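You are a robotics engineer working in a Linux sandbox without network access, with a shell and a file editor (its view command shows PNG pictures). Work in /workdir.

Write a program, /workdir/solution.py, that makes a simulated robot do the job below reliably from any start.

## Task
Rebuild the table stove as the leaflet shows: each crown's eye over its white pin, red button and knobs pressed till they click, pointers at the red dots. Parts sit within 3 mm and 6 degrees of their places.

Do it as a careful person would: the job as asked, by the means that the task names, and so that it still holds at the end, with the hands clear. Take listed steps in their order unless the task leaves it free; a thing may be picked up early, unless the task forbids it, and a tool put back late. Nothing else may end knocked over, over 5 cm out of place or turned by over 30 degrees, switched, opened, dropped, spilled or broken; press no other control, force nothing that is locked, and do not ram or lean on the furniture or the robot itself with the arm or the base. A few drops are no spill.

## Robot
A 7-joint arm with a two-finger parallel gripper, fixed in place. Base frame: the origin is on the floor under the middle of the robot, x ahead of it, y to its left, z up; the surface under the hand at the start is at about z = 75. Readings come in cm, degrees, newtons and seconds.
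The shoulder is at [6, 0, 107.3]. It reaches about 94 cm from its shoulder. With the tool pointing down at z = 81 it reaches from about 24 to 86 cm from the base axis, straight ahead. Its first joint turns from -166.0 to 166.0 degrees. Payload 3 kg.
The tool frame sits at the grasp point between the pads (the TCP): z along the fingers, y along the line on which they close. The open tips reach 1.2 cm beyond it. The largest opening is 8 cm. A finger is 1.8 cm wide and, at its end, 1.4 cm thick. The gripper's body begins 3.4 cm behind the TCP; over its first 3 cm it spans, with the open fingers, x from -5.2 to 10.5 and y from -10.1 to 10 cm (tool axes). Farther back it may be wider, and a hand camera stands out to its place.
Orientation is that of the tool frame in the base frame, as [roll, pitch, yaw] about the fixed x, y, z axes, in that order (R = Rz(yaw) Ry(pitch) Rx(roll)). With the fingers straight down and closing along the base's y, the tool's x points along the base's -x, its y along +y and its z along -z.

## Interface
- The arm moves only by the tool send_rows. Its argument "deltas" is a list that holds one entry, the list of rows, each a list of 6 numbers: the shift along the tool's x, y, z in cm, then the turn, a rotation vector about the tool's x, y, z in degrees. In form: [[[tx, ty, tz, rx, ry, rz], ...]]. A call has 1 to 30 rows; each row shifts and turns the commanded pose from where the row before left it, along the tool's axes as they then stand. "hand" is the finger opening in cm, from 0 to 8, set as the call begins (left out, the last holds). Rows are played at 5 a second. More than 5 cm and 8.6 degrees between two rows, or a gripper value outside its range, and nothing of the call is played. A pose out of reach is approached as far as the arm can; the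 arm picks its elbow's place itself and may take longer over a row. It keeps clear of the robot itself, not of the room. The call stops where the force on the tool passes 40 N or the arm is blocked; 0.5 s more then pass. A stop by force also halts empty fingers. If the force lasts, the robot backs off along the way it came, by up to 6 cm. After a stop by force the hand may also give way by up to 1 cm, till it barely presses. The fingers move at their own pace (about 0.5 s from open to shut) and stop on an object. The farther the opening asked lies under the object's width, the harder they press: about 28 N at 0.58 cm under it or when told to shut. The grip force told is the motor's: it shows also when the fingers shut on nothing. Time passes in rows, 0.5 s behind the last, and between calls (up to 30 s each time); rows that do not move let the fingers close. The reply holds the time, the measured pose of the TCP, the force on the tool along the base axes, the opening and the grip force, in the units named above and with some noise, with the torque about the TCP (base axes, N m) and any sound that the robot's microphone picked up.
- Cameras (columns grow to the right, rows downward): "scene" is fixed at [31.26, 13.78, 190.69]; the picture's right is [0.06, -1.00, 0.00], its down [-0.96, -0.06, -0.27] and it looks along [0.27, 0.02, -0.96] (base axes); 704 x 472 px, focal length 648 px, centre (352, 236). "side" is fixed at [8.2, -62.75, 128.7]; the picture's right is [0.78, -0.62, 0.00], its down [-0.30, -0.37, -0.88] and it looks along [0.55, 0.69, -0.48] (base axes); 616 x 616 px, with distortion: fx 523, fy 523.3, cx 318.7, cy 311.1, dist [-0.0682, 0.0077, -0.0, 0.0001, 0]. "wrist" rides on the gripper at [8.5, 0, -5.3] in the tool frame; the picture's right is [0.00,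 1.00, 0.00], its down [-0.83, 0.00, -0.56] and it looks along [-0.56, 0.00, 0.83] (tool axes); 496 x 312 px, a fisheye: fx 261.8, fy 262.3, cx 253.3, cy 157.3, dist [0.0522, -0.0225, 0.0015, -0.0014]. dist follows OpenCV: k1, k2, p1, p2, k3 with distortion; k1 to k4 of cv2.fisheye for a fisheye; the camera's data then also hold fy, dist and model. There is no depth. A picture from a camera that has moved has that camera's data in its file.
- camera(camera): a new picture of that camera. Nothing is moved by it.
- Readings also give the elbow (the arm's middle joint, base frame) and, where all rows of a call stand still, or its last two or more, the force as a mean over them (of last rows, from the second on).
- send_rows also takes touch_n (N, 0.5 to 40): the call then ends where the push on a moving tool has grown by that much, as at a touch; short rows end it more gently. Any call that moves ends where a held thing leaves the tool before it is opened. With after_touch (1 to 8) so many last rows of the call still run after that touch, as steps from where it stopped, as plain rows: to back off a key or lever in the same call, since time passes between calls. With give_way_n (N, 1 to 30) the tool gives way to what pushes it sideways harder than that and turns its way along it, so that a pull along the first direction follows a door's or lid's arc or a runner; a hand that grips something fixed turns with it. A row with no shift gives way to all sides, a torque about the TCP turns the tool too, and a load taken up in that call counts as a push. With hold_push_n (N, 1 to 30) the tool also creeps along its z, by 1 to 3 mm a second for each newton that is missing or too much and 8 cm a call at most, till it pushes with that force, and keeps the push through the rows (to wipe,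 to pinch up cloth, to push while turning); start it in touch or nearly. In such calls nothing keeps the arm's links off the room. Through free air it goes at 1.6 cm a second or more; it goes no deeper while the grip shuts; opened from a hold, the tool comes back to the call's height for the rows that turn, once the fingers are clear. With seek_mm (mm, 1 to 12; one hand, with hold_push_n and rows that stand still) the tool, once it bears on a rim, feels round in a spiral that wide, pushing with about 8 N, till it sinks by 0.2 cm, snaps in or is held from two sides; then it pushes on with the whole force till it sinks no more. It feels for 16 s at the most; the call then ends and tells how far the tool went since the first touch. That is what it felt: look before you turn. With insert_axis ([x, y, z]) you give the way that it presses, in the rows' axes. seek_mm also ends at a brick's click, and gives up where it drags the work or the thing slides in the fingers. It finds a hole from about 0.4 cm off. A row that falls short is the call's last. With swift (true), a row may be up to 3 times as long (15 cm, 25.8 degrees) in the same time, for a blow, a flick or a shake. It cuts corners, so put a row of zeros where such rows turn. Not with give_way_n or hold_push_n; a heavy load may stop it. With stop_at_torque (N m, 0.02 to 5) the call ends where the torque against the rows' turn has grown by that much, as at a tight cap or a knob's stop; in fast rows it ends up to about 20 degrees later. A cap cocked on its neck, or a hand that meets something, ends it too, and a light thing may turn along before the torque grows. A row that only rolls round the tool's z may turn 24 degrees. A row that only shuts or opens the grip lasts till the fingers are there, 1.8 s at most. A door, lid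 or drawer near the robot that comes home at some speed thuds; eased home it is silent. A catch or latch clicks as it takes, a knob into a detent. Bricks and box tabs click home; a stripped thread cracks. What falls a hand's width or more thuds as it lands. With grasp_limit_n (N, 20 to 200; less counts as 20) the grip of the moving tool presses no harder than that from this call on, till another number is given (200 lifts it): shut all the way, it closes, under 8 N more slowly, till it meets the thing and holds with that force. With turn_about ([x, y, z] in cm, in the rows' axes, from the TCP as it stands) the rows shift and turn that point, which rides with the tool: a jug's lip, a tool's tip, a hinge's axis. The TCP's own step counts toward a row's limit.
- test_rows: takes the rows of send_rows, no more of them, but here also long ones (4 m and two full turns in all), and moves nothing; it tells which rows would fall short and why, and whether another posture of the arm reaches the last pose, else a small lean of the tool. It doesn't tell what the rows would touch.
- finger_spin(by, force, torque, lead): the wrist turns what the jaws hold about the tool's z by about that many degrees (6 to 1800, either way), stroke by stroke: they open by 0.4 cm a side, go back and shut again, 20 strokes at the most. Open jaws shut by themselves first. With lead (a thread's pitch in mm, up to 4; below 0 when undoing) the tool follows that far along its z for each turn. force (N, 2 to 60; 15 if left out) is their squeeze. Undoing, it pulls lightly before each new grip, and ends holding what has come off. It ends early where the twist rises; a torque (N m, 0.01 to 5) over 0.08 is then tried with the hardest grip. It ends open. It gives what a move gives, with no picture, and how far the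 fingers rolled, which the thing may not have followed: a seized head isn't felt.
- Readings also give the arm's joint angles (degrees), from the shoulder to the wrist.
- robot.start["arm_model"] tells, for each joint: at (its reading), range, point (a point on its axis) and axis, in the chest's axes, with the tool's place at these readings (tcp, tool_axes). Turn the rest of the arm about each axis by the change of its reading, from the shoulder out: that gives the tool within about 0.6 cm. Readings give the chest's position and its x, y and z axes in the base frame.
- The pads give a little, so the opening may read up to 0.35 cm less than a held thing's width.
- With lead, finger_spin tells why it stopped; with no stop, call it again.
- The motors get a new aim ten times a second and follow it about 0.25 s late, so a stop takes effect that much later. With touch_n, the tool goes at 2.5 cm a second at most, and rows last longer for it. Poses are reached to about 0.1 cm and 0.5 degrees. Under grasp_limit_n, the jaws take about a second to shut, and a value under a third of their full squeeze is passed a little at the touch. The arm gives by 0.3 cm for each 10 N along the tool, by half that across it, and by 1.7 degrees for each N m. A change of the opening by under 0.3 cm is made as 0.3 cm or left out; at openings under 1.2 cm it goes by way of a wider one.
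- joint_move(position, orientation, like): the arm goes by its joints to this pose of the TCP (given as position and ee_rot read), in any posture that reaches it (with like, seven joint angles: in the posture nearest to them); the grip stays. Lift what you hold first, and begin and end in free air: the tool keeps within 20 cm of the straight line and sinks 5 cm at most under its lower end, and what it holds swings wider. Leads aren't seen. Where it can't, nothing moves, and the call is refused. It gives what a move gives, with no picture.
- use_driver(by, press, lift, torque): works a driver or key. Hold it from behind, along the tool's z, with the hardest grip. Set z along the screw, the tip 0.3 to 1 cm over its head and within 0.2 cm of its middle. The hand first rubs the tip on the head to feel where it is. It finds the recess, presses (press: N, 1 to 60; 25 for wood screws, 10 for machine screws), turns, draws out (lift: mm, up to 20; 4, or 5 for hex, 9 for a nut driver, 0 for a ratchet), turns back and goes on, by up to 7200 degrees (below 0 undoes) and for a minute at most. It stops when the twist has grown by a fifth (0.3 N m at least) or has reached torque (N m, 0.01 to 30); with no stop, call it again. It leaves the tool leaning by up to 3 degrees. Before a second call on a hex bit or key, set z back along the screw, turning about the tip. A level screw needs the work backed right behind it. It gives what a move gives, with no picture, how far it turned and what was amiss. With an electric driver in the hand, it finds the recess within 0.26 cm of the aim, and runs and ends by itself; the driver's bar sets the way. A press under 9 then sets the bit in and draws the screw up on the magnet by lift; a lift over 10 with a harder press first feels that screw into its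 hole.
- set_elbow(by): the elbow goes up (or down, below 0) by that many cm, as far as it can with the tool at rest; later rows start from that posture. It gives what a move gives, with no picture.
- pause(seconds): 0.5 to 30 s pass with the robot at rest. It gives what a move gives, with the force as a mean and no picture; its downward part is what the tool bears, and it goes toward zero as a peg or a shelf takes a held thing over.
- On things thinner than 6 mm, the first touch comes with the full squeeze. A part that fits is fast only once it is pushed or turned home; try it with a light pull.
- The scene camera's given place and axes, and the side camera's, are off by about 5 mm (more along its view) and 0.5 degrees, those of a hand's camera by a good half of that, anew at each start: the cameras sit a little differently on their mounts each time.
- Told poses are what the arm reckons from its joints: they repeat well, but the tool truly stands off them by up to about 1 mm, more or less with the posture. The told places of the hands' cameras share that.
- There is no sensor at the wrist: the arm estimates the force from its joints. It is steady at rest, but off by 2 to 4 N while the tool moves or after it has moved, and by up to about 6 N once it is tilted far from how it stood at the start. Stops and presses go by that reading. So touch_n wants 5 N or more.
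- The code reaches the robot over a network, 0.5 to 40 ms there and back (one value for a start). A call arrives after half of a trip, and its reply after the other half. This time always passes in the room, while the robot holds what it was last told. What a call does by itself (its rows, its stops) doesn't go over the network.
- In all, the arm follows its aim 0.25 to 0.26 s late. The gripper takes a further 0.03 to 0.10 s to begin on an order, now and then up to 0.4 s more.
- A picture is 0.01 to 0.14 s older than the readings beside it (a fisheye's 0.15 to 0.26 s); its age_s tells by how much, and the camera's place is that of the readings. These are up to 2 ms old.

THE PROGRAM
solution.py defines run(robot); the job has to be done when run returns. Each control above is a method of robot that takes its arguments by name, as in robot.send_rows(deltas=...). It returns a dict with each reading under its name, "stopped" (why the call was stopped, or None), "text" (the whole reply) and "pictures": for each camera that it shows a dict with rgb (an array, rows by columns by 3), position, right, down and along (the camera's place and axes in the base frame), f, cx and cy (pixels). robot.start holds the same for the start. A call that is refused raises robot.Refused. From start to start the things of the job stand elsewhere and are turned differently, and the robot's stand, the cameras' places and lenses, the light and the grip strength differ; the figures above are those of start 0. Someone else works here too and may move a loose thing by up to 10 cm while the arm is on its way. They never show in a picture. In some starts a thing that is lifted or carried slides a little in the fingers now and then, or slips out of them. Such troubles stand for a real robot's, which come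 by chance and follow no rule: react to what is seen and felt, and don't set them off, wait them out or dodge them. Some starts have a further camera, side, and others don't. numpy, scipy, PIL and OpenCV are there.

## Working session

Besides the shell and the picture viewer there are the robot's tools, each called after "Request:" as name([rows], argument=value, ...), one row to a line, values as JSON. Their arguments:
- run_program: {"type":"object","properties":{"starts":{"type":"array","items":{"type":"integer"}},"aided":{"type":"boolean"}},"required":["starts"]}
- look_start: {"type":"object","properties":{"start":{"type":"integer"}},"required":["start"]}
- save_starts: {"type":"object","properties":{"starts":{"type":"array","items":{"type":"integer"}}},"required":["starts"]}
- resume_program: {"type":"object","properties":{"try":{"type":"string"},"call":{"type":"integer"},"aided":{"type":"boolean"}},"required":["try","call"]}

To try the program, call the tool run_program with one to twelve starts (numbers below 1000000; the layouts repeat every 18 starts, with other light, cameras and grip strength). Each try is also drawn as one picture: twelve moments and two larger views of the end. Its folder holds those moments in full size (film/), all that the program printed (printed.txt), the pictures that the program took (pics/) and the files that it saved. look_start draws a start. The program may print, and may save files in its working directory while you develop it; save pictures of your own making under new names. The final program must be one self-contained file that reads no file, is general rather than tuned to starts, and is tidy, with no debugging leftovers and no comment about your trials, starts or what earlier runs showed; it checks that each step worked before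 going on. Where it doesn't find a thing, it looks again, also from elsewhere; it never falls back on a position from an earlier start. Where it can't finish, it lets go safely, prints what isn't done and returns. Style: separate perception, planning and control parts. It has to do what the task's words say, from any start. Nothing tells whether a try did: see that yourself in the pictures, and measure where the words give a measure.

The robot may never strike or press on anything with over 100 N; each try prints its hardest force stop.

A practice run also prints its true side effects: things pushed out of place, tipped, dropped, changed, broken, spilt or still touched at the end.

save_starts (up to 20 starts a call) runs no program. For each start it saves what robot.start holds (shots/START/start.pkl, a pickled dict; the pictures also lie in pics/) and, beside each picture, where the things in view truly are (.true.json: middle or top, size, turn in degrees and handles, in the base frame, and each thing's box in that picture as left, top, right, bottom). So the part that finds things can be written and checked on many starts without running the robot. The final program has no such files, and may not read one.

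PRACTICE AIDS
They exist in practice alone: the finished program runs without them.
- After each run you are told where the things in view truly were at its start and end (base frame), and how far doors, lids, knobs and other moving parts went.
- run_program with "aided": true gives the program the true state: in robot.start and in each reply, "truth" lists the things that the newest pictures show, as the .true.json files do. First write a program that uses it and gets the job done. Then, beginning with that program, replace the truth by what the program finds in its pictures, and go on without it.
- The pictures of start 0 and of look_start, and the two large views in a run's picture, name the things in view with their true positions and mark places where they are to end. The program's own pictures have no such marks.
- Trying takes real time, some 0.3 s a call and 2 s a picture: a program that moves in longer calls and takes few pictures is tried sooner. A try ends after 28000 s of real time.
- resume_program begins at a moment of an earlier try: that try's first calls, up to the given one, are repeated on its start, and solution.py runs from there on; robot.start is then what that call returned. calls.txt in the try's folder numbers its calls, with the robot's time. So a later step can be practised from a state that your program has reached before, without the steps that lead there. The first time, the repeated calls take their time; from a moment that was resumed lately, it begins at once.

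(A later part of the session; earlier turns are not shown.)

```bash
cd /workdir; ls; wc -l src/*.py dev/*.py; cat src/0_head.py src/a_geometry.py src/b_models.py
```

```text
dev
pics
runs
shots
solution.py
src
start0
v
    17 src/0_head.py
   270 src/a_geometry.py
   141 src/b_models.py
   219 src/c_camera.py
   254 src/d_perception.py
   297 src/e_planning.py
   103 src/f_control.py
   391 src/g_task.py
    11 dev/crops.py
    28 dev/e1.py
    43 dev/e2.py
    14 dev/e3.py
    35 dev/e4.py
    35 dev/lib.py
    14 dev/mont.py
    16 dev/p1.py
    19 dev/p2.py
    14 dev/p3.py
    12 dev/p4.py
    24 dev/p5.py
    33 dev/p6.py
     8 dev/p7.py
    44 dev/shapefit.py
    14 dev/t1.py
    29 dev/t2.py
     9 dev/t3.py
    34 dev/t4.py
    17 dev/t5.py
    34 dev/t6.py
    49 dev/xbase.py
  2228 total
"""Rebuild the table stove in the leaflet's order.

The things are found by fitting edge models to the pictures of the scene camera
and the wrist camera.  Each part is taken with a grasp that also suits its seat,
measured in the hand, seated by touch and checked by sight.
"""

import copy
import functools
import itertools
import math
from typing import NamedTuple

import cv2
import numpy as np
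from numpy.lib.stride_tricks import sliding_window_view
from scipy.spatial.transform import Rotation
# ============================================================================
# Geometry: rigid poses and solids (lengths in cm, poses as 4 x 4 matrices)
# ============================================================================

UP = np.array([0.0, 0.0, 1.0])


def pose(position=(0, 0, 0), rotation=None):
    T = np.eye(4)
    T[:3, 3] = position
    if rotation is not None:
        T[:3, :3] = rotation
    return T


def shift(x=0.0, y=0.0, z=0.0):
    return pose((x, y, z))


def turn(axis, degrees):
    """Rotation about the coordinate axis "x", "y" or "z"."""
    c, s = math.cos(math.radians(degrees)), math.sin(math.radians(degrees))
    i, j = {"x": (1, 2), "y": (2, 0), "z": (0, 1)}[axis]
    T = np.eye(4)
    T[i, i], T[i, j], T[j, i], T[j, j] = c, -s, s, c
    return T


def twist(vector):
    """Pose from a shift and a rotation vector in radians."""
    return pose(vector[:3], Rotation.from_rotvec(vector[3:]).as_matrix())


def untwist(T):
    return np.r_[T[:3, 3], Rotation.from_matrix(T[:3, :3]).as_rotvec()]


def inverse(T):
    return pose(-T[:3, :3].T @ T[:3, 3], T[:3, :3].T)


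def carry(T, points):
    return np.asarray(points) @ T[:3, :3].T + T[:3, 3]


def unit(v):
    return v / (np.linalg.norm(v, axis=-1, keepdims=True) + 1e-12)


def gap(A, B):
    """Distance (cm) and angle (degrees) between two poses."""
    d = untwist(inverse(A) @ B)
    return np.linalg.norm(d[:3]), math.degrees(np.linalg.norm(d[3:]))


def angle_between(a, b):
    return math.degrees(math.acos(np.clip(unit(a) @ unit(b), -1, 1)))


def lean_of(T):
    return angle_between(T[:3, 2], UP)


def yaw_of(T):
    return math.degrees(math.atan2(T[1, 0] - T[0, 1], T[0, 0] + T[1, 1]))


def wrap(degrees, period=360.0):
    return (degrees + period / 2) % period - period / 2


def blend(A, B, share):
    return A @ twist(untwist(inverse(A) @ B) * share)


def spread(length, step):
    """Evenly spaced shares of an interval, about one step apart."""
    n = max(1, int(length / step + 0.6))
    return (np.arange(n) + 0.5) / n


class Solid:
    """A piece of a model, placed by `frame`.

    `tone` tells whether its outline is darker (-1) or lighter (+1) than what
    lies behind it (0: either); `trust` weighs its edges in a fit.  `edges`
    gives rows of point, tangent, outward direction and an outline flag.
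    """

    def __init__(self, frame, tone, trust):
        self.frame = np.eye(4) if frame is None else frame
        self.back = inverse(self.frame)
        self.tone, self.trust = tone, trust


class Lathe(Solid):
    """A turned solid; its (radius, height) profile runs counter-clockwise."""

    def __init__(self, profile, frame=None, tone=0, trust=1.0, creases=()):
        super().__init__(frame, tone, trust)
        self.start = np.array(profile, float)
        self.run = np.roll(self.start, -1, axis=0) - self.start
        self.normal = unit(self.run[:, ::-1] * [1, -1])
        self.creases = creases
        low, high = self.start[:, 1].min(), self.start[:, 1].max()
        self.middle = np.array([0, 0, (low + high) / 2])
        self.bound = math.hypot(self.start[:, 0].max(), (high - low) / 2)

    def edges(self, eye, step):
        rows = []
        for k, (r, z) in enumerate(self.start):
            if r > 0:
                rows.append(self._rim(k, r, z, eye, step))
            if abs(self.run[k, 1]) > 1e-6 and r + self.run[k, 0] / 2 > 0:
                rows.append(self._limbs(k, eye, step))
        return np.vstack(rows)

    def _rim(self, k, r, z, eye, step):
        a = 2 * np.pi * spread(max(2 * np.pi * r, 10 * step), step)
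        radial = np.c_[np.cos(a), np.sin(a), 0 * a]
        point = radial * r + UP * z
        n0, n1 = (radial * n[0] + UP * n[1] for n in (self.normal[k - 1], self.normal[k]))
        front0, front1 = (np.sum(n * (eye - point), axis=1) > 0 for n in (n0, n1))
        outline = front0 != front1
        keep = outline | (front0 & front1 & (k in self.creases))
        along = np.c_[-radial[:, 1], radial[:, 0], 0 * a]
        return np.c_[point, along, unit(n0 + n1), outline][keep]

    def _limbs(self, k, eye, step):
        (r, z), (nr, nz) = self.start[k], self.normal[k]
        cosine = (nr * r + nz * (z - eye[2])) / (nr * math.hypot(*eye[:2]) + 1e-9)
        length = np.linalg.norm(self.run[k])
        if abs(cosine) >= 1 or nr < 0 or length < step / 2:
            return np.empty((0, 10))
        rows, share = [], spread(length, step)[:, None]
        for side in (-1, 1):
            a = math.atan2(eye[1], eye[0]) + side * math.acos(cosine)
            radial = np.array([math.cos(a), math.sin(a), 0])
            run = radial * self.run[k, 0] + UP * self.run[k, 1]
            rest = np.r_[unit(run), radial * nr + UP * nz, 1]
            rows.append(np.c_[radial * r + UP * z + share * run, np.tile(rest, (len(share), 1))])
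        return np.vstack(rows)

    def hides(self, points, eye):
        """Which points the solid hides from the eye."""
        p, d = points[:, :, None], (eye - points)[:, :, None]
        (r0, z0), (dr, dz) = self.start.T, self.run.T
        dz = np.where(np.abs(dz) < 1e-4, 1e-4, dz)
        a, b = r0 + dr / dz * (p[:, 2] - z0), dr / dz * d[:, 2]
        qa = d[:, 0] ** 2 + d[:, 1] ** 2 - b * b
        qb = p[:, 0] * d[:, 0] + p[:, 1] * d[:, 1] - a * b
        square = qb * qb - qa * (p[:, 0] ** 2 + p[:, 1] ** 2 - a * a)
        root = np.sqrt(np.maximum(square, 0))
        hit = np.zeros(len(points), bool)
        for sign in (-1, 1):
            t = (sign * root - qb) / (qa + 1e-12)
            share = (p[:, 2] + t * d[:, 2] - z0) / dz
            hit |= ((square > 0) & (t > 0) & (t < 1) & (share >= 0) & (share <= 1)).any(axis=1)
        return hit

    def distance(self, points):
        """Signed distance of points from the surface."""
        q = np.c_[np.hypot(points[:, 0], points[:, 1]), points[:, 2]][:, None] - self.start
        share = np.clip((q * self.run).sum(2) / (self.run ** 2).sum(1), 0, 1)
        far = np.linalg.norm(q - share[:, :, None] * self.run, axis=2)
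        far[:, self.start[:, 0] + self.run[:, 0] / 2 <= 0] = np.inf
        rise = q[:, :, 1] / np.where(self.run[:, 1] == 0, 1e-12, self.run[:, 1])
        crossings = ((rise >= 0) & (rise < 1) & (q[:, :, 0] < rise * self.run[:, 0])).sum(1)
        return far.min(1) * np.where(crossings % 2, -1, 1)

    def skin(self, step):
        """Points spread over the surface."""
        rows = []
        for start, run in zip(self.start, self.run):
            count = math.ceil(np.linalg.norm(run) / step)
            for r, z in start + np.arange(count)[:, None] / count * run:
                a = 2 * np.pi * spread(2 * np.pi * r + step, step)
                rows.append(np.c_[r * np.cos(a), r * np.sin(a), z + 0 * a])
        return np.vstack(rows)


class Box(Solid):
    """A box between two corners of its frame."""

    def __init__(self, low, high, frame=None, tone=0, trust=1.0, creases=False):
        super().__init__(frame, tone, trust)
        self.middle = (np.array(high, float) + low) / 2
        self.half = np.abs(np.array(high, float) - low) / 2
        self.bound = np.linalg.norm(self.half)
        self.creases = creases

    def edges(self, eye, step):
        rows, axes = [np.empty((0, 10))], np.eye(3)
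        for k, si, sj in itertools.product(range(3), (-1, 1), (-1, 1)):
            i, j = (k + 1) % 3, (k + 2) % 3
            out = si * axes[i] + sj * axes[j]
            centre = self.middle + out * self.half
            front_i, front_j = si * (eye - centre)[i] > 0, sj * (eye - centre)[j] > 0
            outline = front_i != front_j
            if (outline or (front_i and self.creases)) and self.half[k] > step / 4:
                offset = (2 * spread(2 * self.half[k], step) - 1)[:, None] * self.half[k]
                rest = np.r_[axes[k], unit(out), outline]
                rows.append(np.c_[centre + offset * axes[k], np.tile(rest, (len(offset), 1))])
        return np.vstack(rows)

    def hides(self, points, eye):
        d = eye - points
        d[np.abs(d) < 1e-9] = 1e-9
        t0, t1 = (self.middle - self.half - points) / d, (self.middle + self.half - points) / d
        enter, leave = np.minimum(t0, t1).max(1), np.maximum(t0, t1).min(1)
        return (enter < leave) & (leave > 0) & (enter < 1)

    def distance(self, points):
        q = np.abs(points - self.middle) - self.half

    def skin(self, step):
        ticks = [np.linspace(-1, 1, math.ceil(2 * h / step) + 1) for h in self.half]
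        grid = np.stack(np.meshgrid(*ticks), -1).reshape(-1, 3)
        return self.middle + grid[np.abs(grid).max(1) > 0.999] * self.half


def disc(radius, low, high, **look):
    return Lathe([(0, low), (radius, low), (radius, high), (0, high)], **look)


def tube(inner, outer, low, high, **look):
    return Lathe([(inner, low), (outer, low), (outer, high), (inner, high)], **look)


class Model:
    """Solids that move as one."""

    def __init__(self, solids):
        self.solids = solids
        self.centres = np.array([carry(s.frame, s.middle) for s in solids])
        self.bounds = np.array([s.bound for s in solids])
        self.bound = (np.linalg.norm(self.centres, axis=1) + self.bounds).max()

    def edges(self, eye, step):
        """Edge samples facing the eye: point, tangent, outward, tone, trust."""
        rows = []
        for s in self.solids:
            if s.trust > 0:
                e, R = s.edges(carry(s.back, eye), step), s.frame[:3, :3]
                rows.append(np.c_[carry(s.frame, e[:, :3]), e[:, 3:6] @ R.T, e[:, 6:9] @ R.T,
                                  e[:, 9] * s.tone, s.trust * (0.5 + 0.5 * e[:, 9])])
        return np.vstack(rows)

    def hides(self, points, eye):
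        hidden = np.zeros(len(points), bool)
        rays, offsets = unit(points - eye), self.centres - eye
        aside = (offsets ** 2).sum(1) - (rays @ offsets.T) ** 2
        for s, near in zip(self.solids, (aside < self.bounds ** 2).T):
            near = near & ~hidden
            if near.any():
                hidden[near] = s.hides(carry(s.back, points[near]), carry(s.back, eye))
        return hidden

    def distance(self, points, limit):
        """Distance of each point from the model, up to a limit."""
        least = np.full(len(points), float(limit))
        for s, centre in zip(self.solids, self.centres):
            near = ((points - centre) ** 2).sum(1) < (s.bound + limit) ** 2
            if near.any():
                least[near] = np.minimum(least[near], s.distance(carry(s.back, points[near])))
        return least

    def skin(self, step):
        return np.vstack([carry(s.frame, s.skin(step)) for s in self.solids])
# ============================================================================
# Models: the stove, its parts, the things around it and the hand
# ============================================================================
# The stove's frame lies in the middle of its top, y towards the burners.  A
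# part's frame lies in the middle of its foot, y towards its eye or pointer.

TABLE_LEVEL = 75.0
STOVE_HALF, STOVE_HEIGHT = np.array([18.0, 12.0]), 5.55
BOARD_HALF, BOARD_HEIGHT = np.array([43.0, 16.5]), 1.2
LARGE_BURNER, SMALL_BURNER = shift(-8.8, 3.3), shift(8.8, 3.3)
KNOB_SPINDLES, BUTTON_SPINDLE = (shift(-8.8, -8.4), shift(8.8, -8.4)), shift(0, -8.4)
QUARTERS = [turn("z", angle) for angle in (45, 135, 225, 315)]


def burner(frame, cup, bore, pin):
    cup_profile = [(bore, 0.4), (cup, 0.4), (cup, 1.4), (bore, 1.4)]
    return [disc(3.9, 0, 0.4, frame=frame, tone=-1),
            Lathe(cup_profile, frame, trust=0.6, creases=(2, 3)),
            disc(0.22, 0.4, 2.0, frame=frame @ shift(y=pin), trust=0.6),
            *(tube(0.475, 0.8, 0, 0.7, frame=frame @ q @ shift(7), tone=-1) for q in QUARTERS)]


def spindle(frame, height):
    return Lathe([(0, 0), (0.3, 0), (0.3, height - 0.1), (0.2, height), (0, height)], frame, tone=-1)


def dial(frame):
    dots = ((90, 2.75, 0.46), (150, 2.55, 0.27), (185, 2.55, 0.2), (220, 2.55, 0.155))
    return [spindle(frame, 1.4),
            *(disc(r, 0, 0.02, frame=frame @ turn("z", a) @ shift(d), tone=-1) for a, d, r in dots)]


def slab(half, low, high, **look):
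    return Box((*-half, low), (*half, high), **look)


FITTINGS = Model([*burner(LARGE_BURNER, 2.2, 1.6, 3.3), *burner(SMALL_BURNER, 1.8, 1.21, 2.6),
                  *dial(KNOB_SPINDLES[0]), *dial(KNOB_SPINDLES[1]), spindle(BUTTON_SPINDLE, 1.0)])
STOVE_BODY = Model([slab(STOVE_HALF, -STOVE_HEIGHT, 0), Box((10.3, 12, -4), (11.7, 13.8, -1.6), trust=0)])
STOVE_SKETCH = Model([*FITTINGS.solids, slab(STOVE_HALF, -0.4, -0.1)])
BOARD = Model([slab(BOARD_HALF, -BOARD_HEIGHT, 0)])
LEAFLET = Model([Box((-21, 0, -0.2), (21, 31, 0), turn("x", 62))])


def ring_solids():
    profile = [(4.07, 0), (5.15, 0), (5.965, 1.55), (5.71, 1.55), (4.93, 0.25), (4.07, 0.25)]
    return [Lathe(profile, creases=(2, 3, 4, 5))]


def crown_solids(radius, spigot, hole, eye):
    profile = [(0, 0), (spigot, 0), (spigot, 0.9), (radius, 0.9), (radius, 1.3), (radius - 0.025, 2.1),
               (hole, 2.1), (hole, 1.3), (0, 1.3)]
    return [Lathe(profile, creases=(6,)), tube(0.34, 0.66, 0.88, 1.3, frame=shift(y=eye), trust=2.0)]


def lid_solids(radius, spigot):
    profile = [(0, 0), (spigot, 0), (spigot, 0.7), (radius, 0.7), (radius, 1.39), (radius - 0.5, 1.48), (0, 1.5)]
    return [Lathe(profile, tone=-1)]


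def support_solids():
    posts = [disc(0.335, 0, 4.62, frame=q @ shift(7.02), tone=-1) for q in QUARTERS]
    arms = [disc(0.34, 3.67, 7, frame=q @ shift(z=4.28) @ turn("y", 90), tone=-1) for q in QUARTERS]
    return [tube(6.75, 7.25, 1.7, 2.34, tone=-1), *posts, *arms]


def knob_solids():
    return [disc(1.8, 0, 0.8, tone=-1),
            Box((-0.6, -1.7, 0.8), (0.6, 1.7, 1.5), tone=-1, trust=0.3),
            Box((-0.55, -1.68, 1.5), (0.55, 1.68, 2.5), tone=-1),
            Box((-0.18, 0.3, 2.53), (0.18, 1.55, 2.55), tone=1, trust=3.0)]


def button_solids():
    profile = [(0.38, 0), (0.895, 0), (0.895, 1.62), (0.7, 1.8), (0, 1.8), (0, 1.0), (0.3, 1.0), (0.3, 0.1)]
    return [Lathe(profile, creases=(0,))]


def is_neutral(r, g, b):
    return np.abs(r - b) < 0.2 * (r + b) + 6


def is_brass(r, g, b):
    return (g - b > 0.36 * (g + b)) & (r - g < 0.27 * (r + g)) & (r > g)


def is_red(r, g, b):
    return r - g > 0.29 * (r + g)


class Kind:
    """A kind of part: its shape and colour, and after how many degrees it looks the same (0: round)."""

    def __init__(self, name, solids, hue, period=0):
        self.name, self.hue, self.period = name, hue, period
        self.model, self.core = Model(solids), Model(solids[:1])
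        self.cloud = self.model.skin(0.35)
        self.middle = self.core.centres[0]
        self.radius = np.hypot(*self.core.skin(1).T[:2]).max()


RING = Kind("drip ring", ring_solids(), is_neutral)
LARGE_CROWN = Kind("large crown", crown_solids(2.8, 1.47, 1.25, 3.3), is_brass, 360)
SMALL_CROWN = Kind("small crown", crown_solids(2.1, 1.07, 0.86, 2.6), is_brass, 360)
LARGE_LID = Kind("large lid", lid_solids(2.79, 1.15), is_neutral)
SMALL_LID = Kind("small lid", lid_solids(2.09, 0.77), is_neutral)
SUPPORT = Kind("pan support", support_solids(), is_neutral, 90)
KNOB = Kind("knob", knob_solids(), is_neutral, 360)
BUTTON = Kind("red button", button_solids(), is_red)

LEAFLET_STEPS = [
    ("left drip ring", RING, LARGE_BURNER), ("right drip ring", RING, SMALL_BURNER),
    ("large crown", LARGE_CROWN, LARGE_BURNER @ shift(z=0.5)),
    ("small crown", SMALL_CROWN, SMALL_BURNER @ shift(z=0.5)),
    ("large lid", LARGE_LID, LARGE_BURNER @ shift(z=1.9)),
    ("small lid", SMALL_LID, SMALL_BURNER @ shift(z=1.9)),
    ("left pan support", SUPPORT, LARGE_BURNER), ("right pan support", SUPPORT, SMALL_BURNER),
    ("left knob", KNOB, KNOB_SPINDLES[0]), ("right knob", KNOB, KNOB_SPINDLES[1]),
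    ("red button", BUTTON, BUTTON_SPINDLE)]


@functools.cache
def fingers(opening):
    sides = [(s * opening / 2, s) for s in (-1, 1)]
    return Model([*(Box((-0.9, y, -0.6), (0.9, y + 1.4 * s, 1.2)) for y, s in sides),
                  *(Box((-1.05, y + 0.8 * s, -3.4), (1.05, y + 2.65 * s, -0.6)) for y, s in sides)])


def finger_shadow(opening):
    """The fingers with a margin, for masking them out of pictures."""
    sides = [(s * opening / 2, s) for s in (-1, 1)]
    return Model([*(Box((-1.0, y - 0.1 * s, -1.2), (1.0, y + 1.55 * s, 1.3)) for y, s in sides),
                  *(Box((-1.2, y + 0.3 * s, -4.0), (1.2, y + 2.9 * s, -0.8)) for y, s in sides)])


PALM = Model([Box((-2.3, -10.1, -5.5), (2.3, 10.1, -3.4)),
              Box((-3.1, -10.1, -10.3), (3.1, 10.1, -5.5)),
              Box((-5.2, -2.5, -9.8), (-2.8, 2.5, -4.8)),
              Box((-1.6, -1.6, -2.9), (1.6, 1.6, 0.4), shift(8.6, 0, -5.45) @ turn("y", -34.3)),
              Box((3, -1, -10.5), (10, 1, -7)),
              disc(5.0, -30, -10.3)])
```

```bash
cd /workdir; cat src/c_camera.py
```

```text
# ============================================================================
# Perception: pictures, and fitting a model's edges to them
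# ============================================================================

GAMMA = 2.2
EDGE_NOISE = 0.6
GREY_AND_HUES = np.array([[1 / 3, 0.6, 0.35], [1 / 3, 0.0, -0.7], [1 / 3, -0.6, 0.35]], np.float32)


class View:
    """A picture, the camera that took it, and what is known to block it."""

    def __init__(self, picture, correction=None):
        self.rgb = np.asarray(picture["rgb"], np.float32)
        self.told = pose(picture["position"],
                         Rotation.from_matrix(np.column_stack(
                             [picture["right"], picture["down"], picture["along"]])).as_matrix())
        self.place(self.told if correction is None else self.told @ correction)
        self.focal = np.array([picture["f"], picture.get("fy", picture["f"])])
        self.centre = np.array([picture["cx"], picture["cy"]]) - 0.5
        self.fisheye = picture.get("model") == "fisheye"
        self.dist = np.r_[picture.get("dist", []), np.zeros(5)][:5]
        self.blockers, self.fields = [], {}
        self.signal = cv2.GaussianBlur((self.rgb / 255) ** GAMMA, (0, 0), 0.7) @ GREY_AND_HUES
        grey = cv2.GaussianBlur(self.rgb.mean(2), (0, 0), 0.7)
        self.grain = float(np.median(np.abs(np.diff(grey, axis=1)))) + 0.15

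    def place(self, frame):
        self.frame, self.back, self.eye = frame, inverse(frame), frame[:3, 3]

    def behind(self, bodies):
        """The same view with further bodies, as (model, pose), in the way."""
        view = copy.copy(self)
        view.blockers = [*self.blockers, *bodies]
        return view

    def project(self, points):
        p = carry(self.back, points)
        k = self.dist
        if self.fisheye:
            r = np.hypot(p[..., 0], p[..., 1]) + 1e-9
            t = np.minimum(np.arctan2(r, p[..., 2]), 1.5)
            s = t * t
            scale = t * (1 + s * (k[0] + s * (k[1] + s * (k[2] + s * k[3])))) / r
        else:
            depth = np.maximum(p[..., 2], 1e-3)
            s = np.minimum((p[..., 0] ** 2 + p[..., 1] ** 2) / depth ** 2, 2.0)
            scale = (1 + s * (k[0] + s * (k[1] + s * k[4]))) / depth
        return p[..., :2] * scale[..., None] * self.focal + self.centre

    def contains(self, pixels, margin=4):
        size = np.array(self.rgb.shape[1::-1])
        return ((pixels > margin) & (pixels < size - 1 - margin)).all(axis=-1)

    def sees(self, points):
        seen = self.contains(self.project(points))
        for model, T in self.blockers:
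            if seen.any():
                back = inverse(T)
                seen[seen] = ~model.hides(carry(back, points[seen]), carry(back, self.eye))
        return seen

    def pixel_size(self, point):
        return np.linalg.norm(point - self.eye) / self.focal[0]

    def slide(self, point, offset):
        """The point at the same height whose image lies `offset` pixels further."""
        point, goal = point.copy(), self.project(point) + offset
        for _ in range(4):
            here = self.project(point)
            slope = (self.project(point + 0.1 * np.eye(3)[:2]) - here).T / 0.1
            point[:2] += np.clip(np.linalg.lstsq(slope, goal - here, rcond=None)[0], -20, 20)
        return point

    def field(self, stride):
        """Edge directions at every stride-th pixel, as complex numbers of doubled angle."""
        if stride not in self.fields:
            image = cv2.GaussianBlur(self.rgb, (0, 0), 0.6 * stride)[::stride, ::stride] @ GREY_AND_HUES
            gx, gy = (cv2.Sobel(image, cv2.CV_32F, dx, 1 - dx) / 8 for dx in (1, 0))
            z = ((gx + 1j * gy) ** 2).sum(2)
            z /= np.abs(z) + (2.0 + self.grain / stride) ** 2
            self.fields[stride] = cv2.GaussianBlur(z.real, (0, 0), 0.6) + 1j * cv2.GaussianBlur(z.imag, (0, 0), 0.6)
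        return self.fields[stride]


def sample(image, pixels):
    pixels = np.asarray(pixels, np.float32)
    return cv2.remap(image, pixels, None, cv2.INTER_CUBIC, borderMode=cv2.BORDER_REPLICATE)


class Outline:
    """The edges that a model at pose T shows in a view."""

    def __init__(self, model, T, view, spacing=2.5):
        eye = carry(inverse(T), view.eye)
        e = model.edges(eye, spacing * view.pixel_size(T[:3, 3]))
        lifted = e[:, :3] + 0.02 * e[:, 6:9] + 0.03 * unit(eye - e[:, :3])
        seen = ~model.hides(lifted, eye)
        self.whole = max(1.0, e[seen, 10].sum())
        seen[seen] = view.sees(carry(T, lifted[seen]))
        self.view, e = view, e[seen]
        self.points, self.tone, self.trust = e[:, :3], e[:, 9], e[:, 10]
        pixels = self.pixels(T)
        along, out = (view.project(carry(T, self.points + 0.01 * e[:, k:k + 3])) - pixels for k in (3, 6))
        self.normal = unit(along[:, ::-1] * [1, -1])
        self.normal *= np.where((self.normal * out).sum(1) < 0, -1, 1)[:, None]
        self.merit, self.target = np.zeros(len(e)), pixels

    def pixels(self, T):
        return self.view.project(carry(T, self.points))

    def search(self, T, reach):
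        """Find the picture's edge across each sample, up to `reach` pixels away."""
        if len(self.points) == 0:
            return self
        offsets = np.arange(-reach - 1.5, reach + 1.51, 0.5)
        pixels, along = self.pixels(T), self.normal[:, ::-1] * [1, -1]
        line = pixels[:, None] + offsets[:, None] * self.normal[:, None]
        left, mid, right = (sample(self.view.signal, line + s * along[:, None]) for s in (-1, 0, 1))
        profile = (left + mid + right) / 3
        slope = profile[:, 2:] - profile[:, :-2]
        size = np.linalg.norm(slope, axis=2)
        skew = np.linalg.norm(left - right, axis=2)[:, 1:-1] / 2
        level = np.maximum(profile[:, 1:-1, 0], 0.002)
        grey = 255 * level ** (1 / GAMMA)
        contrast = size * grey / (GAMMA * level) / (2 * self.view.grain + 0.015 * grey)
        merit = contrast ** 2 / (1 + contrast ** 2) * size ** 2 / (size ** 2 + 4 * skew ** 2 + 1e-6)
        merit *= np.where(slope[:, :, 0] * self.tone[:, None] > 0.3 * size, 0.15, 1.0)
        before, at, after = size[:, :-2], size[:, 1:-1], size[:, 2:]
        merit = merit[:, 1:-1] * ((at >= before) & (at > after))
        where = offsets[2:-2] + 0.25 * (before - after) / np.minimum(before - 2 * at + after, -1e-6)
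        best = np.argmax(merit * contrast[:, 1:-1] ** 0.3 * np.exp(-(offsets[2:-2] / reach) ** 2), axis=1)
        rows = np.arange(len(best))
        self.merit = merit[rows, best]
        self.target = pixels + np.where(self.merit > 0, where[rows, best], 0)[:, None] * self.normal
        return self

    def misses(self, T):
        return ((self.target - self.pixels(T)) * self.normal).sum(1)

    def slopes(self, T, about):
        """Change of each sample's place across its edge with a twist in the model's frame `about`."""
        pixels = self.pixels(T)
        by_shift = np.column_stack([
            ((self.view.project(carry(T, self.points + 0.01 * axis)) - pixels) * self.normal).sum(1)
            for axis in about[:3, :3].T]) / 0.01
        return np.c_[by_shift, np.cross(carry(inverse(about), self.points), by_shift)]

    def weights(self, misses, reach):
        return self.trust * self.merit / (1 + (misses / max(0.6 * reach, 0.8)) ** 2) ** 2 / EDGE_NOISE ** 2

    def agreement(self, T):
        return (self.trust * self.merit * np.exp(-(self.misses(T) / 1.0) ** 2)).sum()


class Fit(NamedTuple):
    pose: np.ndarray
    score: float
    doubt: np.ndarray


def by_score(fits):
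    return sorted(fits, key=lambda f: -f.score)


def leeway(x, y, z, roll, pitch, yaw):
    """Standard deviations of a pose, in cm and degrees."""
    return np.r_[x, y, z, np.radians([roll, pitch, yaw])]


def rate(model, T, views, least=0.35):
    """Share of the model's visible edges that the pictures confirm."""
    outlines = [Outline(model, T, view).search(T, 1.5) for view in views]
    seen = max(sum(o.trust.sum() for o in outlines), least * min(o.whole for o in outlines))
    return sum(o.agreement(T) for o in outlines) / seen


def fit(model, guess, views, slack, about=np.eye(4), reaches=(5, 3.5, 2.5, 2, 1.5), least=0.35, start=None):
    """Move the model, within `slack` of the guess, till its edges lie on those of the pictures."""
    T, back = guess if start is None else start, inverse(about)
    for reach in reaches:
        outlines = [Outline(model, T, view).search(T, reach) for view in views]
        slopes = np.vstack([o.slopes(T, about) for o in outlines])
        for _ in range(2):
            misses = [o.misses(T) for o in outlines]
            weighted = slopes.T * np.concatenate([o.weights(m, reach) for o, m in zip(outlines, misses)])
            spread_of_pose = np.linalg.inv(weighted @ slopes + np.diag(slack ** -2.0))
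            strain = untwist(back @ inverse(guess) @ T @ about) / slack ** 2
            T = T @ about @ twist(spread_of_pose @ (weighted @ np.concatenate(misses) - strain)) @ back
    return Fit(T, rate(model, T, views, least), np.sqrt(np.diag(spread_of_pose)))


def match(model, T, view, span, stride=1, peaks=1):
    """Slide the model's outline up to `span` cm over the picture; list the best (score, pose)."""
    outline = Outline(model, T, view, 2.5 * stride)
    if len(outline.points) == 0:
        return [(0.0, T)]
    reach = math.ceil(span / view.pixel_size(T[:3, 3]) / stride)
    windows = sliding_window_view(np.pad(view.field(stride), reach + 1), (2 * reach + 1,) * 2)
    columns, rows = np.round(outline.pixels(T) / stride).astype(int).T + 1
    weights = outline.trust * (outline.normal @ [1, -1j]) ** 2 / max(outline.trust.sum(), 0.6 * outline.whole)
    scores = np.tensordot(weights.astype(np.complex64), windows[rows, columns], 1).real.copy()
    rows, columns = np.nonzero(scores >= cv2.dilate(scores, np.ones((9, 9))))
    found = []
    for k in np.argsort(-scores[rows, columns])[:peaks]:
        offset = (np.array([columns[k], rows[k]]) - reach) * stride
        found.append((float(scores[rows[k], columns[k]]), pose(view.slide(T[:3, 3], offset), T[:3, :3])))
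    return found


def best_fits(model, guesses, views, span, slack, stride=1, keep=4, **options):
    """Match each guess, fit the most promising ones and return them, the best first."""
    matched = []
    for guess in guesses:
        scores, poses = zip(*(match(model, guess, view, span, stride)[0] for view in views))
        place = np.average([T[:3, 3] for T in poses], axis=0, weights=np.maximum(scores, 0.01) ** 2)
        matched.append((sum(scores), pose(place, guess[:3, :3])))
    matched.sort(key=lambda entry: -entry[0])
    return by_score(fit(model, T, views, slack, **options) for _, T in matched[:keep])
```

```bash
cd /workdir; cat src/d_perception.py
```

```text
# ============================================================================
# Perception: what is known of the workplace, and finding its things
# ============================================================================

COARSE = (6, 5, 4, 3, 2, 1.5)
BOUNDS = ((-57, 57), (-42, 30))  # where things are looked for, in the board's frame
FAINT, CREDIBLE, CONVINCING = 0.25, 0.42, 0.56


class Part:
    """A part of the stove: its seat in the stove's frame and where it was last seen."""

    def __init__(self, name, kind, seat):
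        self.name, self.kind, self.seat = name, kind, seat
        self.pose, self.seated = None, False


class Workplace:
    def __init__(self):
        self.stove = self.board = self.leaflet = None
        self.parts = [Part(*step) for step in LEAFLET_STEPS]

    def move_stove(self, T):
        for part in self.parts:
            if part.seated:
                part.pose = T @ inverse(self.stove) @ part.pose
        self.stove = T

    def ground(self, points):
        """Height of the surface under each point: the table, the board or the stove's top."""
        on_board, on_stove = (carry(inverse(T), points) for T in (self.board, self.stove))
        level = TABLE_LEVEL + BOARD_HEIGHT * (np.abs(on_board[..., :2]) < BOARD_HALF).all(-1)
        top = points[..., 2] - on_stove[..., 2] / self.stove[2, 2]
        return np.where((np.abs(on_stove[..., :2]) < STOVE_HALF).all(-1), top, level)

    def onto_ground(self, eye, point, height):
        """Where the ray through a point first comes to `height` over the ground."""
        levels = np.arange(TABLE_LEVEL + 9, TABLE_LEVEL - 0.2, -0.1) + height
        ray = eye + (point - eye) * ((levels - eye[2]) / (point[2] - eye[2]))[:, None]
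        return ray[np.argmax(levels <= self.ground(ray) + height)]

    def part_bodies(self, without=None):
        """The (model, pose) of each part whose place is known."""
        return [(p.kind.model, p.pose) for p in self.parts if p is not without and p.pose is not None]

    def seated_bodies(self, without=None):
        return [(p.kind.model, p.pose) for p in self.parts if p is not without and p.seated]

    def fixed_bodies(self, without=None):
        return [(STOVE_BODY, self.stove), (FITTINGS, self.stove), *self.seated_bodies(without)]

    def bodies(self, without=None):
        return [(STOVE_BODY, self.stove), (FITTINGS, self.stove), *self.part_bodies(without)]

    def spots(self, spacing):
        """A grid of points over the part of the table where things may lie."""
        xs, ys = (low + (high - low) * spread(high - low, spacing) for low, high in BOUNDS)
        return carry(self.board, [(x, y, 0) for x in xs for y in ys])

    def within_bounds(self, point):
        x, y, _ = carry(inverse(self.board), point)
        return BOUNDS[0][0] < x < BOUNDS[0][1] and BOUNDS[1][0] < y < BOUNDS[1][1]

    def taken(self, kind, T, parts):
        """Whether one of the parts already accounts for a thing seen at T."""
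        middle = carry(T, kind.middle)
        return any(p.pose is not None and (p.kind is kind or not p.seated)
                   and (p.kind.radius > 5) == (kind.radius > 5)
                   and np.linalg.norm((carry(p.pose, p.kind.middle) - middle)[:2]) < min(kind.radius, 4) + 0.5
                   for p in parts)

    def take_stock(self, view, held=None):
        """Find the loose parts in a picture of the whole table."""
        view = view.behind([(STOVE_BODY, self.stove)])
        loose = [p for p in self.parts if not p.seated and p is not held]
        for part in loose:
            part.pose = None
        for kind in dict.fromkeys(p.kind for p in loose):
            parts, poses = [p for p in loose if p.kind is kind], []
            for found in sightings(kind, view, self):
                free = [p for p in parts if p.pose is None]
                if free and found.score > FAINT and not self.taken(kind, found.pose, self.parts):
                    free[0].pose = found.pose
                    poses.append(found.pose)
            if len(poses) == 2:
                order = min((poses, poses[::-1]), key=lambda order: sum(
                    gap(T, self.stove @ p.seat)[0] ** 2 for T, p in zip(order, parts)))
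                parts[0].pose, parts[1].pose = order

    def candidates(self, part, view):
        """Points worth a close look when a part is missing, the best first."""
        others = [p for p in self.parts if p is not part and p.seated]
        found = sightings(part.kind, view.behind([(STOVE_BODY, self.stove)]), self, 8)
        return [carry(f.pose, part.kind.middle) for f in found if not self.taken(part.kind, f.pose, others)][:4]


def find_stove(view):
    """Search a whole picture for the stove."""
    level = TABLE_LEVEL + BOARD_HEIGHT + STOVE_HEIGHT
    middle = view.eye + view.frame[:3, 2] * (level - view.eye[2]) / view.frame[2, 2]
    guesses = [pose(middle) @ turn("z", yaw) for yaw in range(0, 360, 6)]
    span = 0.4 * np.linalg.norm(middle - view.eye)
    rough = best_fits(STOVE_SKETCH, guesses, [view], span, leeway(3, 3, 2, 2, 2, 10), 4, reaches=COARSE)[0]
    return fit(FITTINGS, rough.pose, [view], leeway(1, 1, 1, 2, 2, 3))


def find_board(view, stove):
    """The board near the stove; its y axis points away from the robot."""
    view = view.behind([(STOVE_BODY, stove)])
    guesses = [shift(*stove[:2, 3], TABLE_LEVEL + BOARD_HEIGHT) @ turn("z", yaw) for yaw in range(0, 180, 3)]
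    found = best_fits(BOARD, guesses, [view], 28, leeway(3, 3, 0.01, 0.002, 0.002, 10), 4, reaches=COARSE)[0]
    facing_away = found.pose[:2, 1] @ found.pose[:2, 3] > 0
    return found if facing_away else found._replace(pose=found.pose @ turn("z", 180))


def leaflet_stand(board):
    """The place right behind the board."""
    return board @ shift(0, BOARD_HALF[1] + 1.5, -BOARD_HEIGHT)


def find_leaflet(view, board):
    guesses = [leaflet_stand(board) @ turn("z", yaw) for yaw in range(-30, 31, 5)]
    return best_fits(LEAFLET, guesses, [view], 12, leeway(3, 3, 0.01, 0.2, 0.002, 10), 3, reaches=COARSE)[0]


def calibrate(views, stove):
    """Fit the stove and the wrist camera's true place on its mount to views from all round."""
    correction = np.eye(4)
    slack = np.r_[leeway(2, 2, 2, 3, 3, 3), leeway(0.2, 0.2, 0.2, 0.3, 0.3, 0.3)]
    for reach in (7, 6, 5, 4, 3, 2.5, 2, 2, 1.5):
        normal, pull = np.diag(slack ** -2.0), np.r_[np.zeros(6), -untwist(correction) / slack[6:] ** 2]
        for view in views:
            view.place(view.told @ correction)
            outline = Outline(FITTINGS, stove, view).search(stove, reach)
            misses = outline.misses(stove)
            slopes = np.c_[outline.slopes(stove, np.eye(4)), -outline.slopes(stove, inverse(stove) @ view.frame)]
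            weighted = slopes.T * outline.weights(misses, reach)
            normal, pull = normal + weighted @ slopes, pull + weighted @ misses
        step = np.linalg.solve(normal, pull)
        stove, correction = stove @ twist(step[:6]), correction @ twist(step[6:])
    for view in views:
        view.place(view.told @ correction)
    return stove, correction


def hue_share(hue, points, views):
    hits = []
    for view in views:
        columns, rows = np.round(view.project(points[view.sees(points)])).astype(int).T
        hits += list(hue(*view.rgb[rows, columns].T))
    return np.mean(hits) if hits else 0.0


def colouring(kind, T, views):
    """From 0 to 1: how well a part at this pose shows its colour."""
    return min(1.0, 2 * hue_share(kind.hue, carry(T, kind.cloud[::1 + len(kind.cloud) // 250]), views))


def isolation(kind, T, view):
    """From 0 to 1: a bright part stands out from its surroundings, unlike a patch of cloth."""
    if kind.hue is is_neutral:
        return 1.0
    halo = carry(T, kind.middle) + tube(kind.radius + 1.2, kind.radius + 2.5, 0, 0.1).skin(1.2)
    return (1 - hue_share(kind.hue, halo, [view])) ** 3


def colour_patches(kind, view, spots):
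    """Points where a picture shows a patch of the part's colour and about its size."""
    mask = kind.hue(*view.rgb.transpose(2, 0, 1)).astype(np.uint8)
    _, _, stats, centres = cv2.connectedComponentsWithStats(mask)
    pixels, points = view.project(spots), []
    for area, centre in zip(stats[1:, cv2.CC_STAT_AREA], centres[1:]):
        k = np.argmin(np.linalg.norm(pixels - centre, axis=1))
        if 0.3 < area * view.pixel_size(spots[k]) ** 2 / (np.pi * kind.radius ** 2) < 2.5:
            points.append(view.slide(spots[k] + kind.middle, centre - view.project(spots[k] + kind.middle)))
    return points


def leaned(degrees, count):
    """Rotations that lean a thing by the given angle in `count` directions."""
    return [turn("z", a) @ turn("x", degrees) @ turn("z", -a) for a in np.arange(count) * 360 / count]


def levelled(T):
    """A round part's pose, turned about its own axis so that its y axis is level."""
    return T @ turn("z", math.degrees(math.atan2(T[2, 1], T[2, 0])))


def standing_guesses(kind, point, ground):
    """Upright poses at a point; wide parts may hang over an edge."""
    around = point + kind.radius * 0.8 * np.array([T[:3, 0] for T in QUARTERS])
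    level = np.median(np.r_[ground(around), ground(point)])
    leans = [np.eye(4), *leaned(6, 6), *leaned(12, 8)] if kind.radius > 5 else [np.eye(4)]
    return [shift(*point[:2], level + kind.middle[2]) @ lean @ pose(-kind.middle) for lean in leans]


def tumbled_guesses(kind, point, ground):
    """Poses at a point that lean, lie or stand on their head."""
    guesses = []
    for degrees in range(18, 181, 18):
        for lean in leaned(degrees, max(1, round(20 * math.sin(math.radians(degrees))))):
            T = lean @ pose(-kind.middle)
            guesses.append(shift(*point[:2], ground(point) - carry(T, kind.cloud)[:, 2].min()) @ T)
    return guesses


def identify(kind, guesses, views, span, keep=3):
    """Fit a part near the guesses: first its round core, then its turn about its own axis."""
    slack, about = leeway(1, 1, 0.5, 4, 4, 8), pose(kind.middle)
    if kind is KNOB:
        guesses = [T @ turn("z", yaw) for T in guesses for yaw in range(0, 360, 15 if len(guesses) < 9 else 45)]
    shape = kind.model if kind is KNOB else kind.core
    fits = best_fits(shape, guesses, views, span, slack, keep=keep, about=about)
    if kind.period:
        turns = [turn("z", yaw) for yaw in np.arange(0, kind.period, math.degrees(0.3 / kind.radius))]
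        fits = [best_fits(kind.model, [f.pose @ T for T in turns], views, 0.3, slack, keep=3, about=about)[0]
                for f in fits[:1 + keep // 4]]
    return by_score(f._replace(score=f.score * colouring(kind, f.pose, views)) for f in fits)[0]


def likely_points(kind, view, workplace, count):
    """Where a picture is most like a kind of part, by its outline and its colour."""
    spacing = 0.2 * (view.eye[2] - TABLE_LEVEL)
    spots = workplace.spots(spacing)
    spots = spots[view.contains(view.project(spots), -20)]
    peaks = [peak for spot in spots for peak in match(kind.core, pose(spot), view, 0.6 * spacing, peaks=6)]
    peaks = sorted(peaks, key=lambda peak: -peak[0])[:30]
    if kind.hue is not is_neutral and len(spots):
        peaks += [(0.6, pose(point - kind.middle)) for point in colour_patches(kind, view, spots)]
    peaks = [(score * (0.1 + colouring(kind, T, [view])) * isolation(kind, T, view), T) for score, T in peaks]
    points = []
    for _, T in sorted(peaks, key=lambda peak: -peak[0]):
        point = workplace.onto_ground(view.eye, carry(T, kind.middle), kind.middle[2])
        if workplace.within_bounds(point) and all(np.linalg.norm(point - p) > 1 + kind.radius / 2 for p in points):
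            points.append(point)
    return points[:count]


def sightings(kind, view, workplace, count=5):
    """Fits of a kind of part at its likeliest places in a picture, the best first."""
    fits = [identify(kind, standing_guesses(kind, point, workplace.ground), [view], 0.8)
            for point in likely_points(kind, view, workplace, count)]
    return by_score(f._replace(score=f.score * isolation(kind, f.pose, view)) for f in fits)


def find_in_hand(kind, tool, hold, view):
    """Fit a held part; `hold` is the tool's expected pose in the part's frame."""
    slack = leeway(0.25, 0.05, 0.15, 2.5, 6, 2.5) if kind.radius > 5 else leeway(0.2, 0.03, 0.12, 0.7, 4, 1.5)
    slides = [np.eye(4), shift(z=0.4), shift(0.4), shift(-0.4), turn("y", 10), turn("y", -10)]
    if kind.radius > 5:
        slides += [turn(axis, angle) for axis in "xz" for angle in (-12, -6, 6, 12)]
    fits = [fit(kind.model, tool @ slide @ inverse(hold), [view], slack, hold, least=0.2) for slide in slides]
    best = by_score(fits)[0]
    return best if best.score > fits[0].score + 0.04 else fits[0]
```

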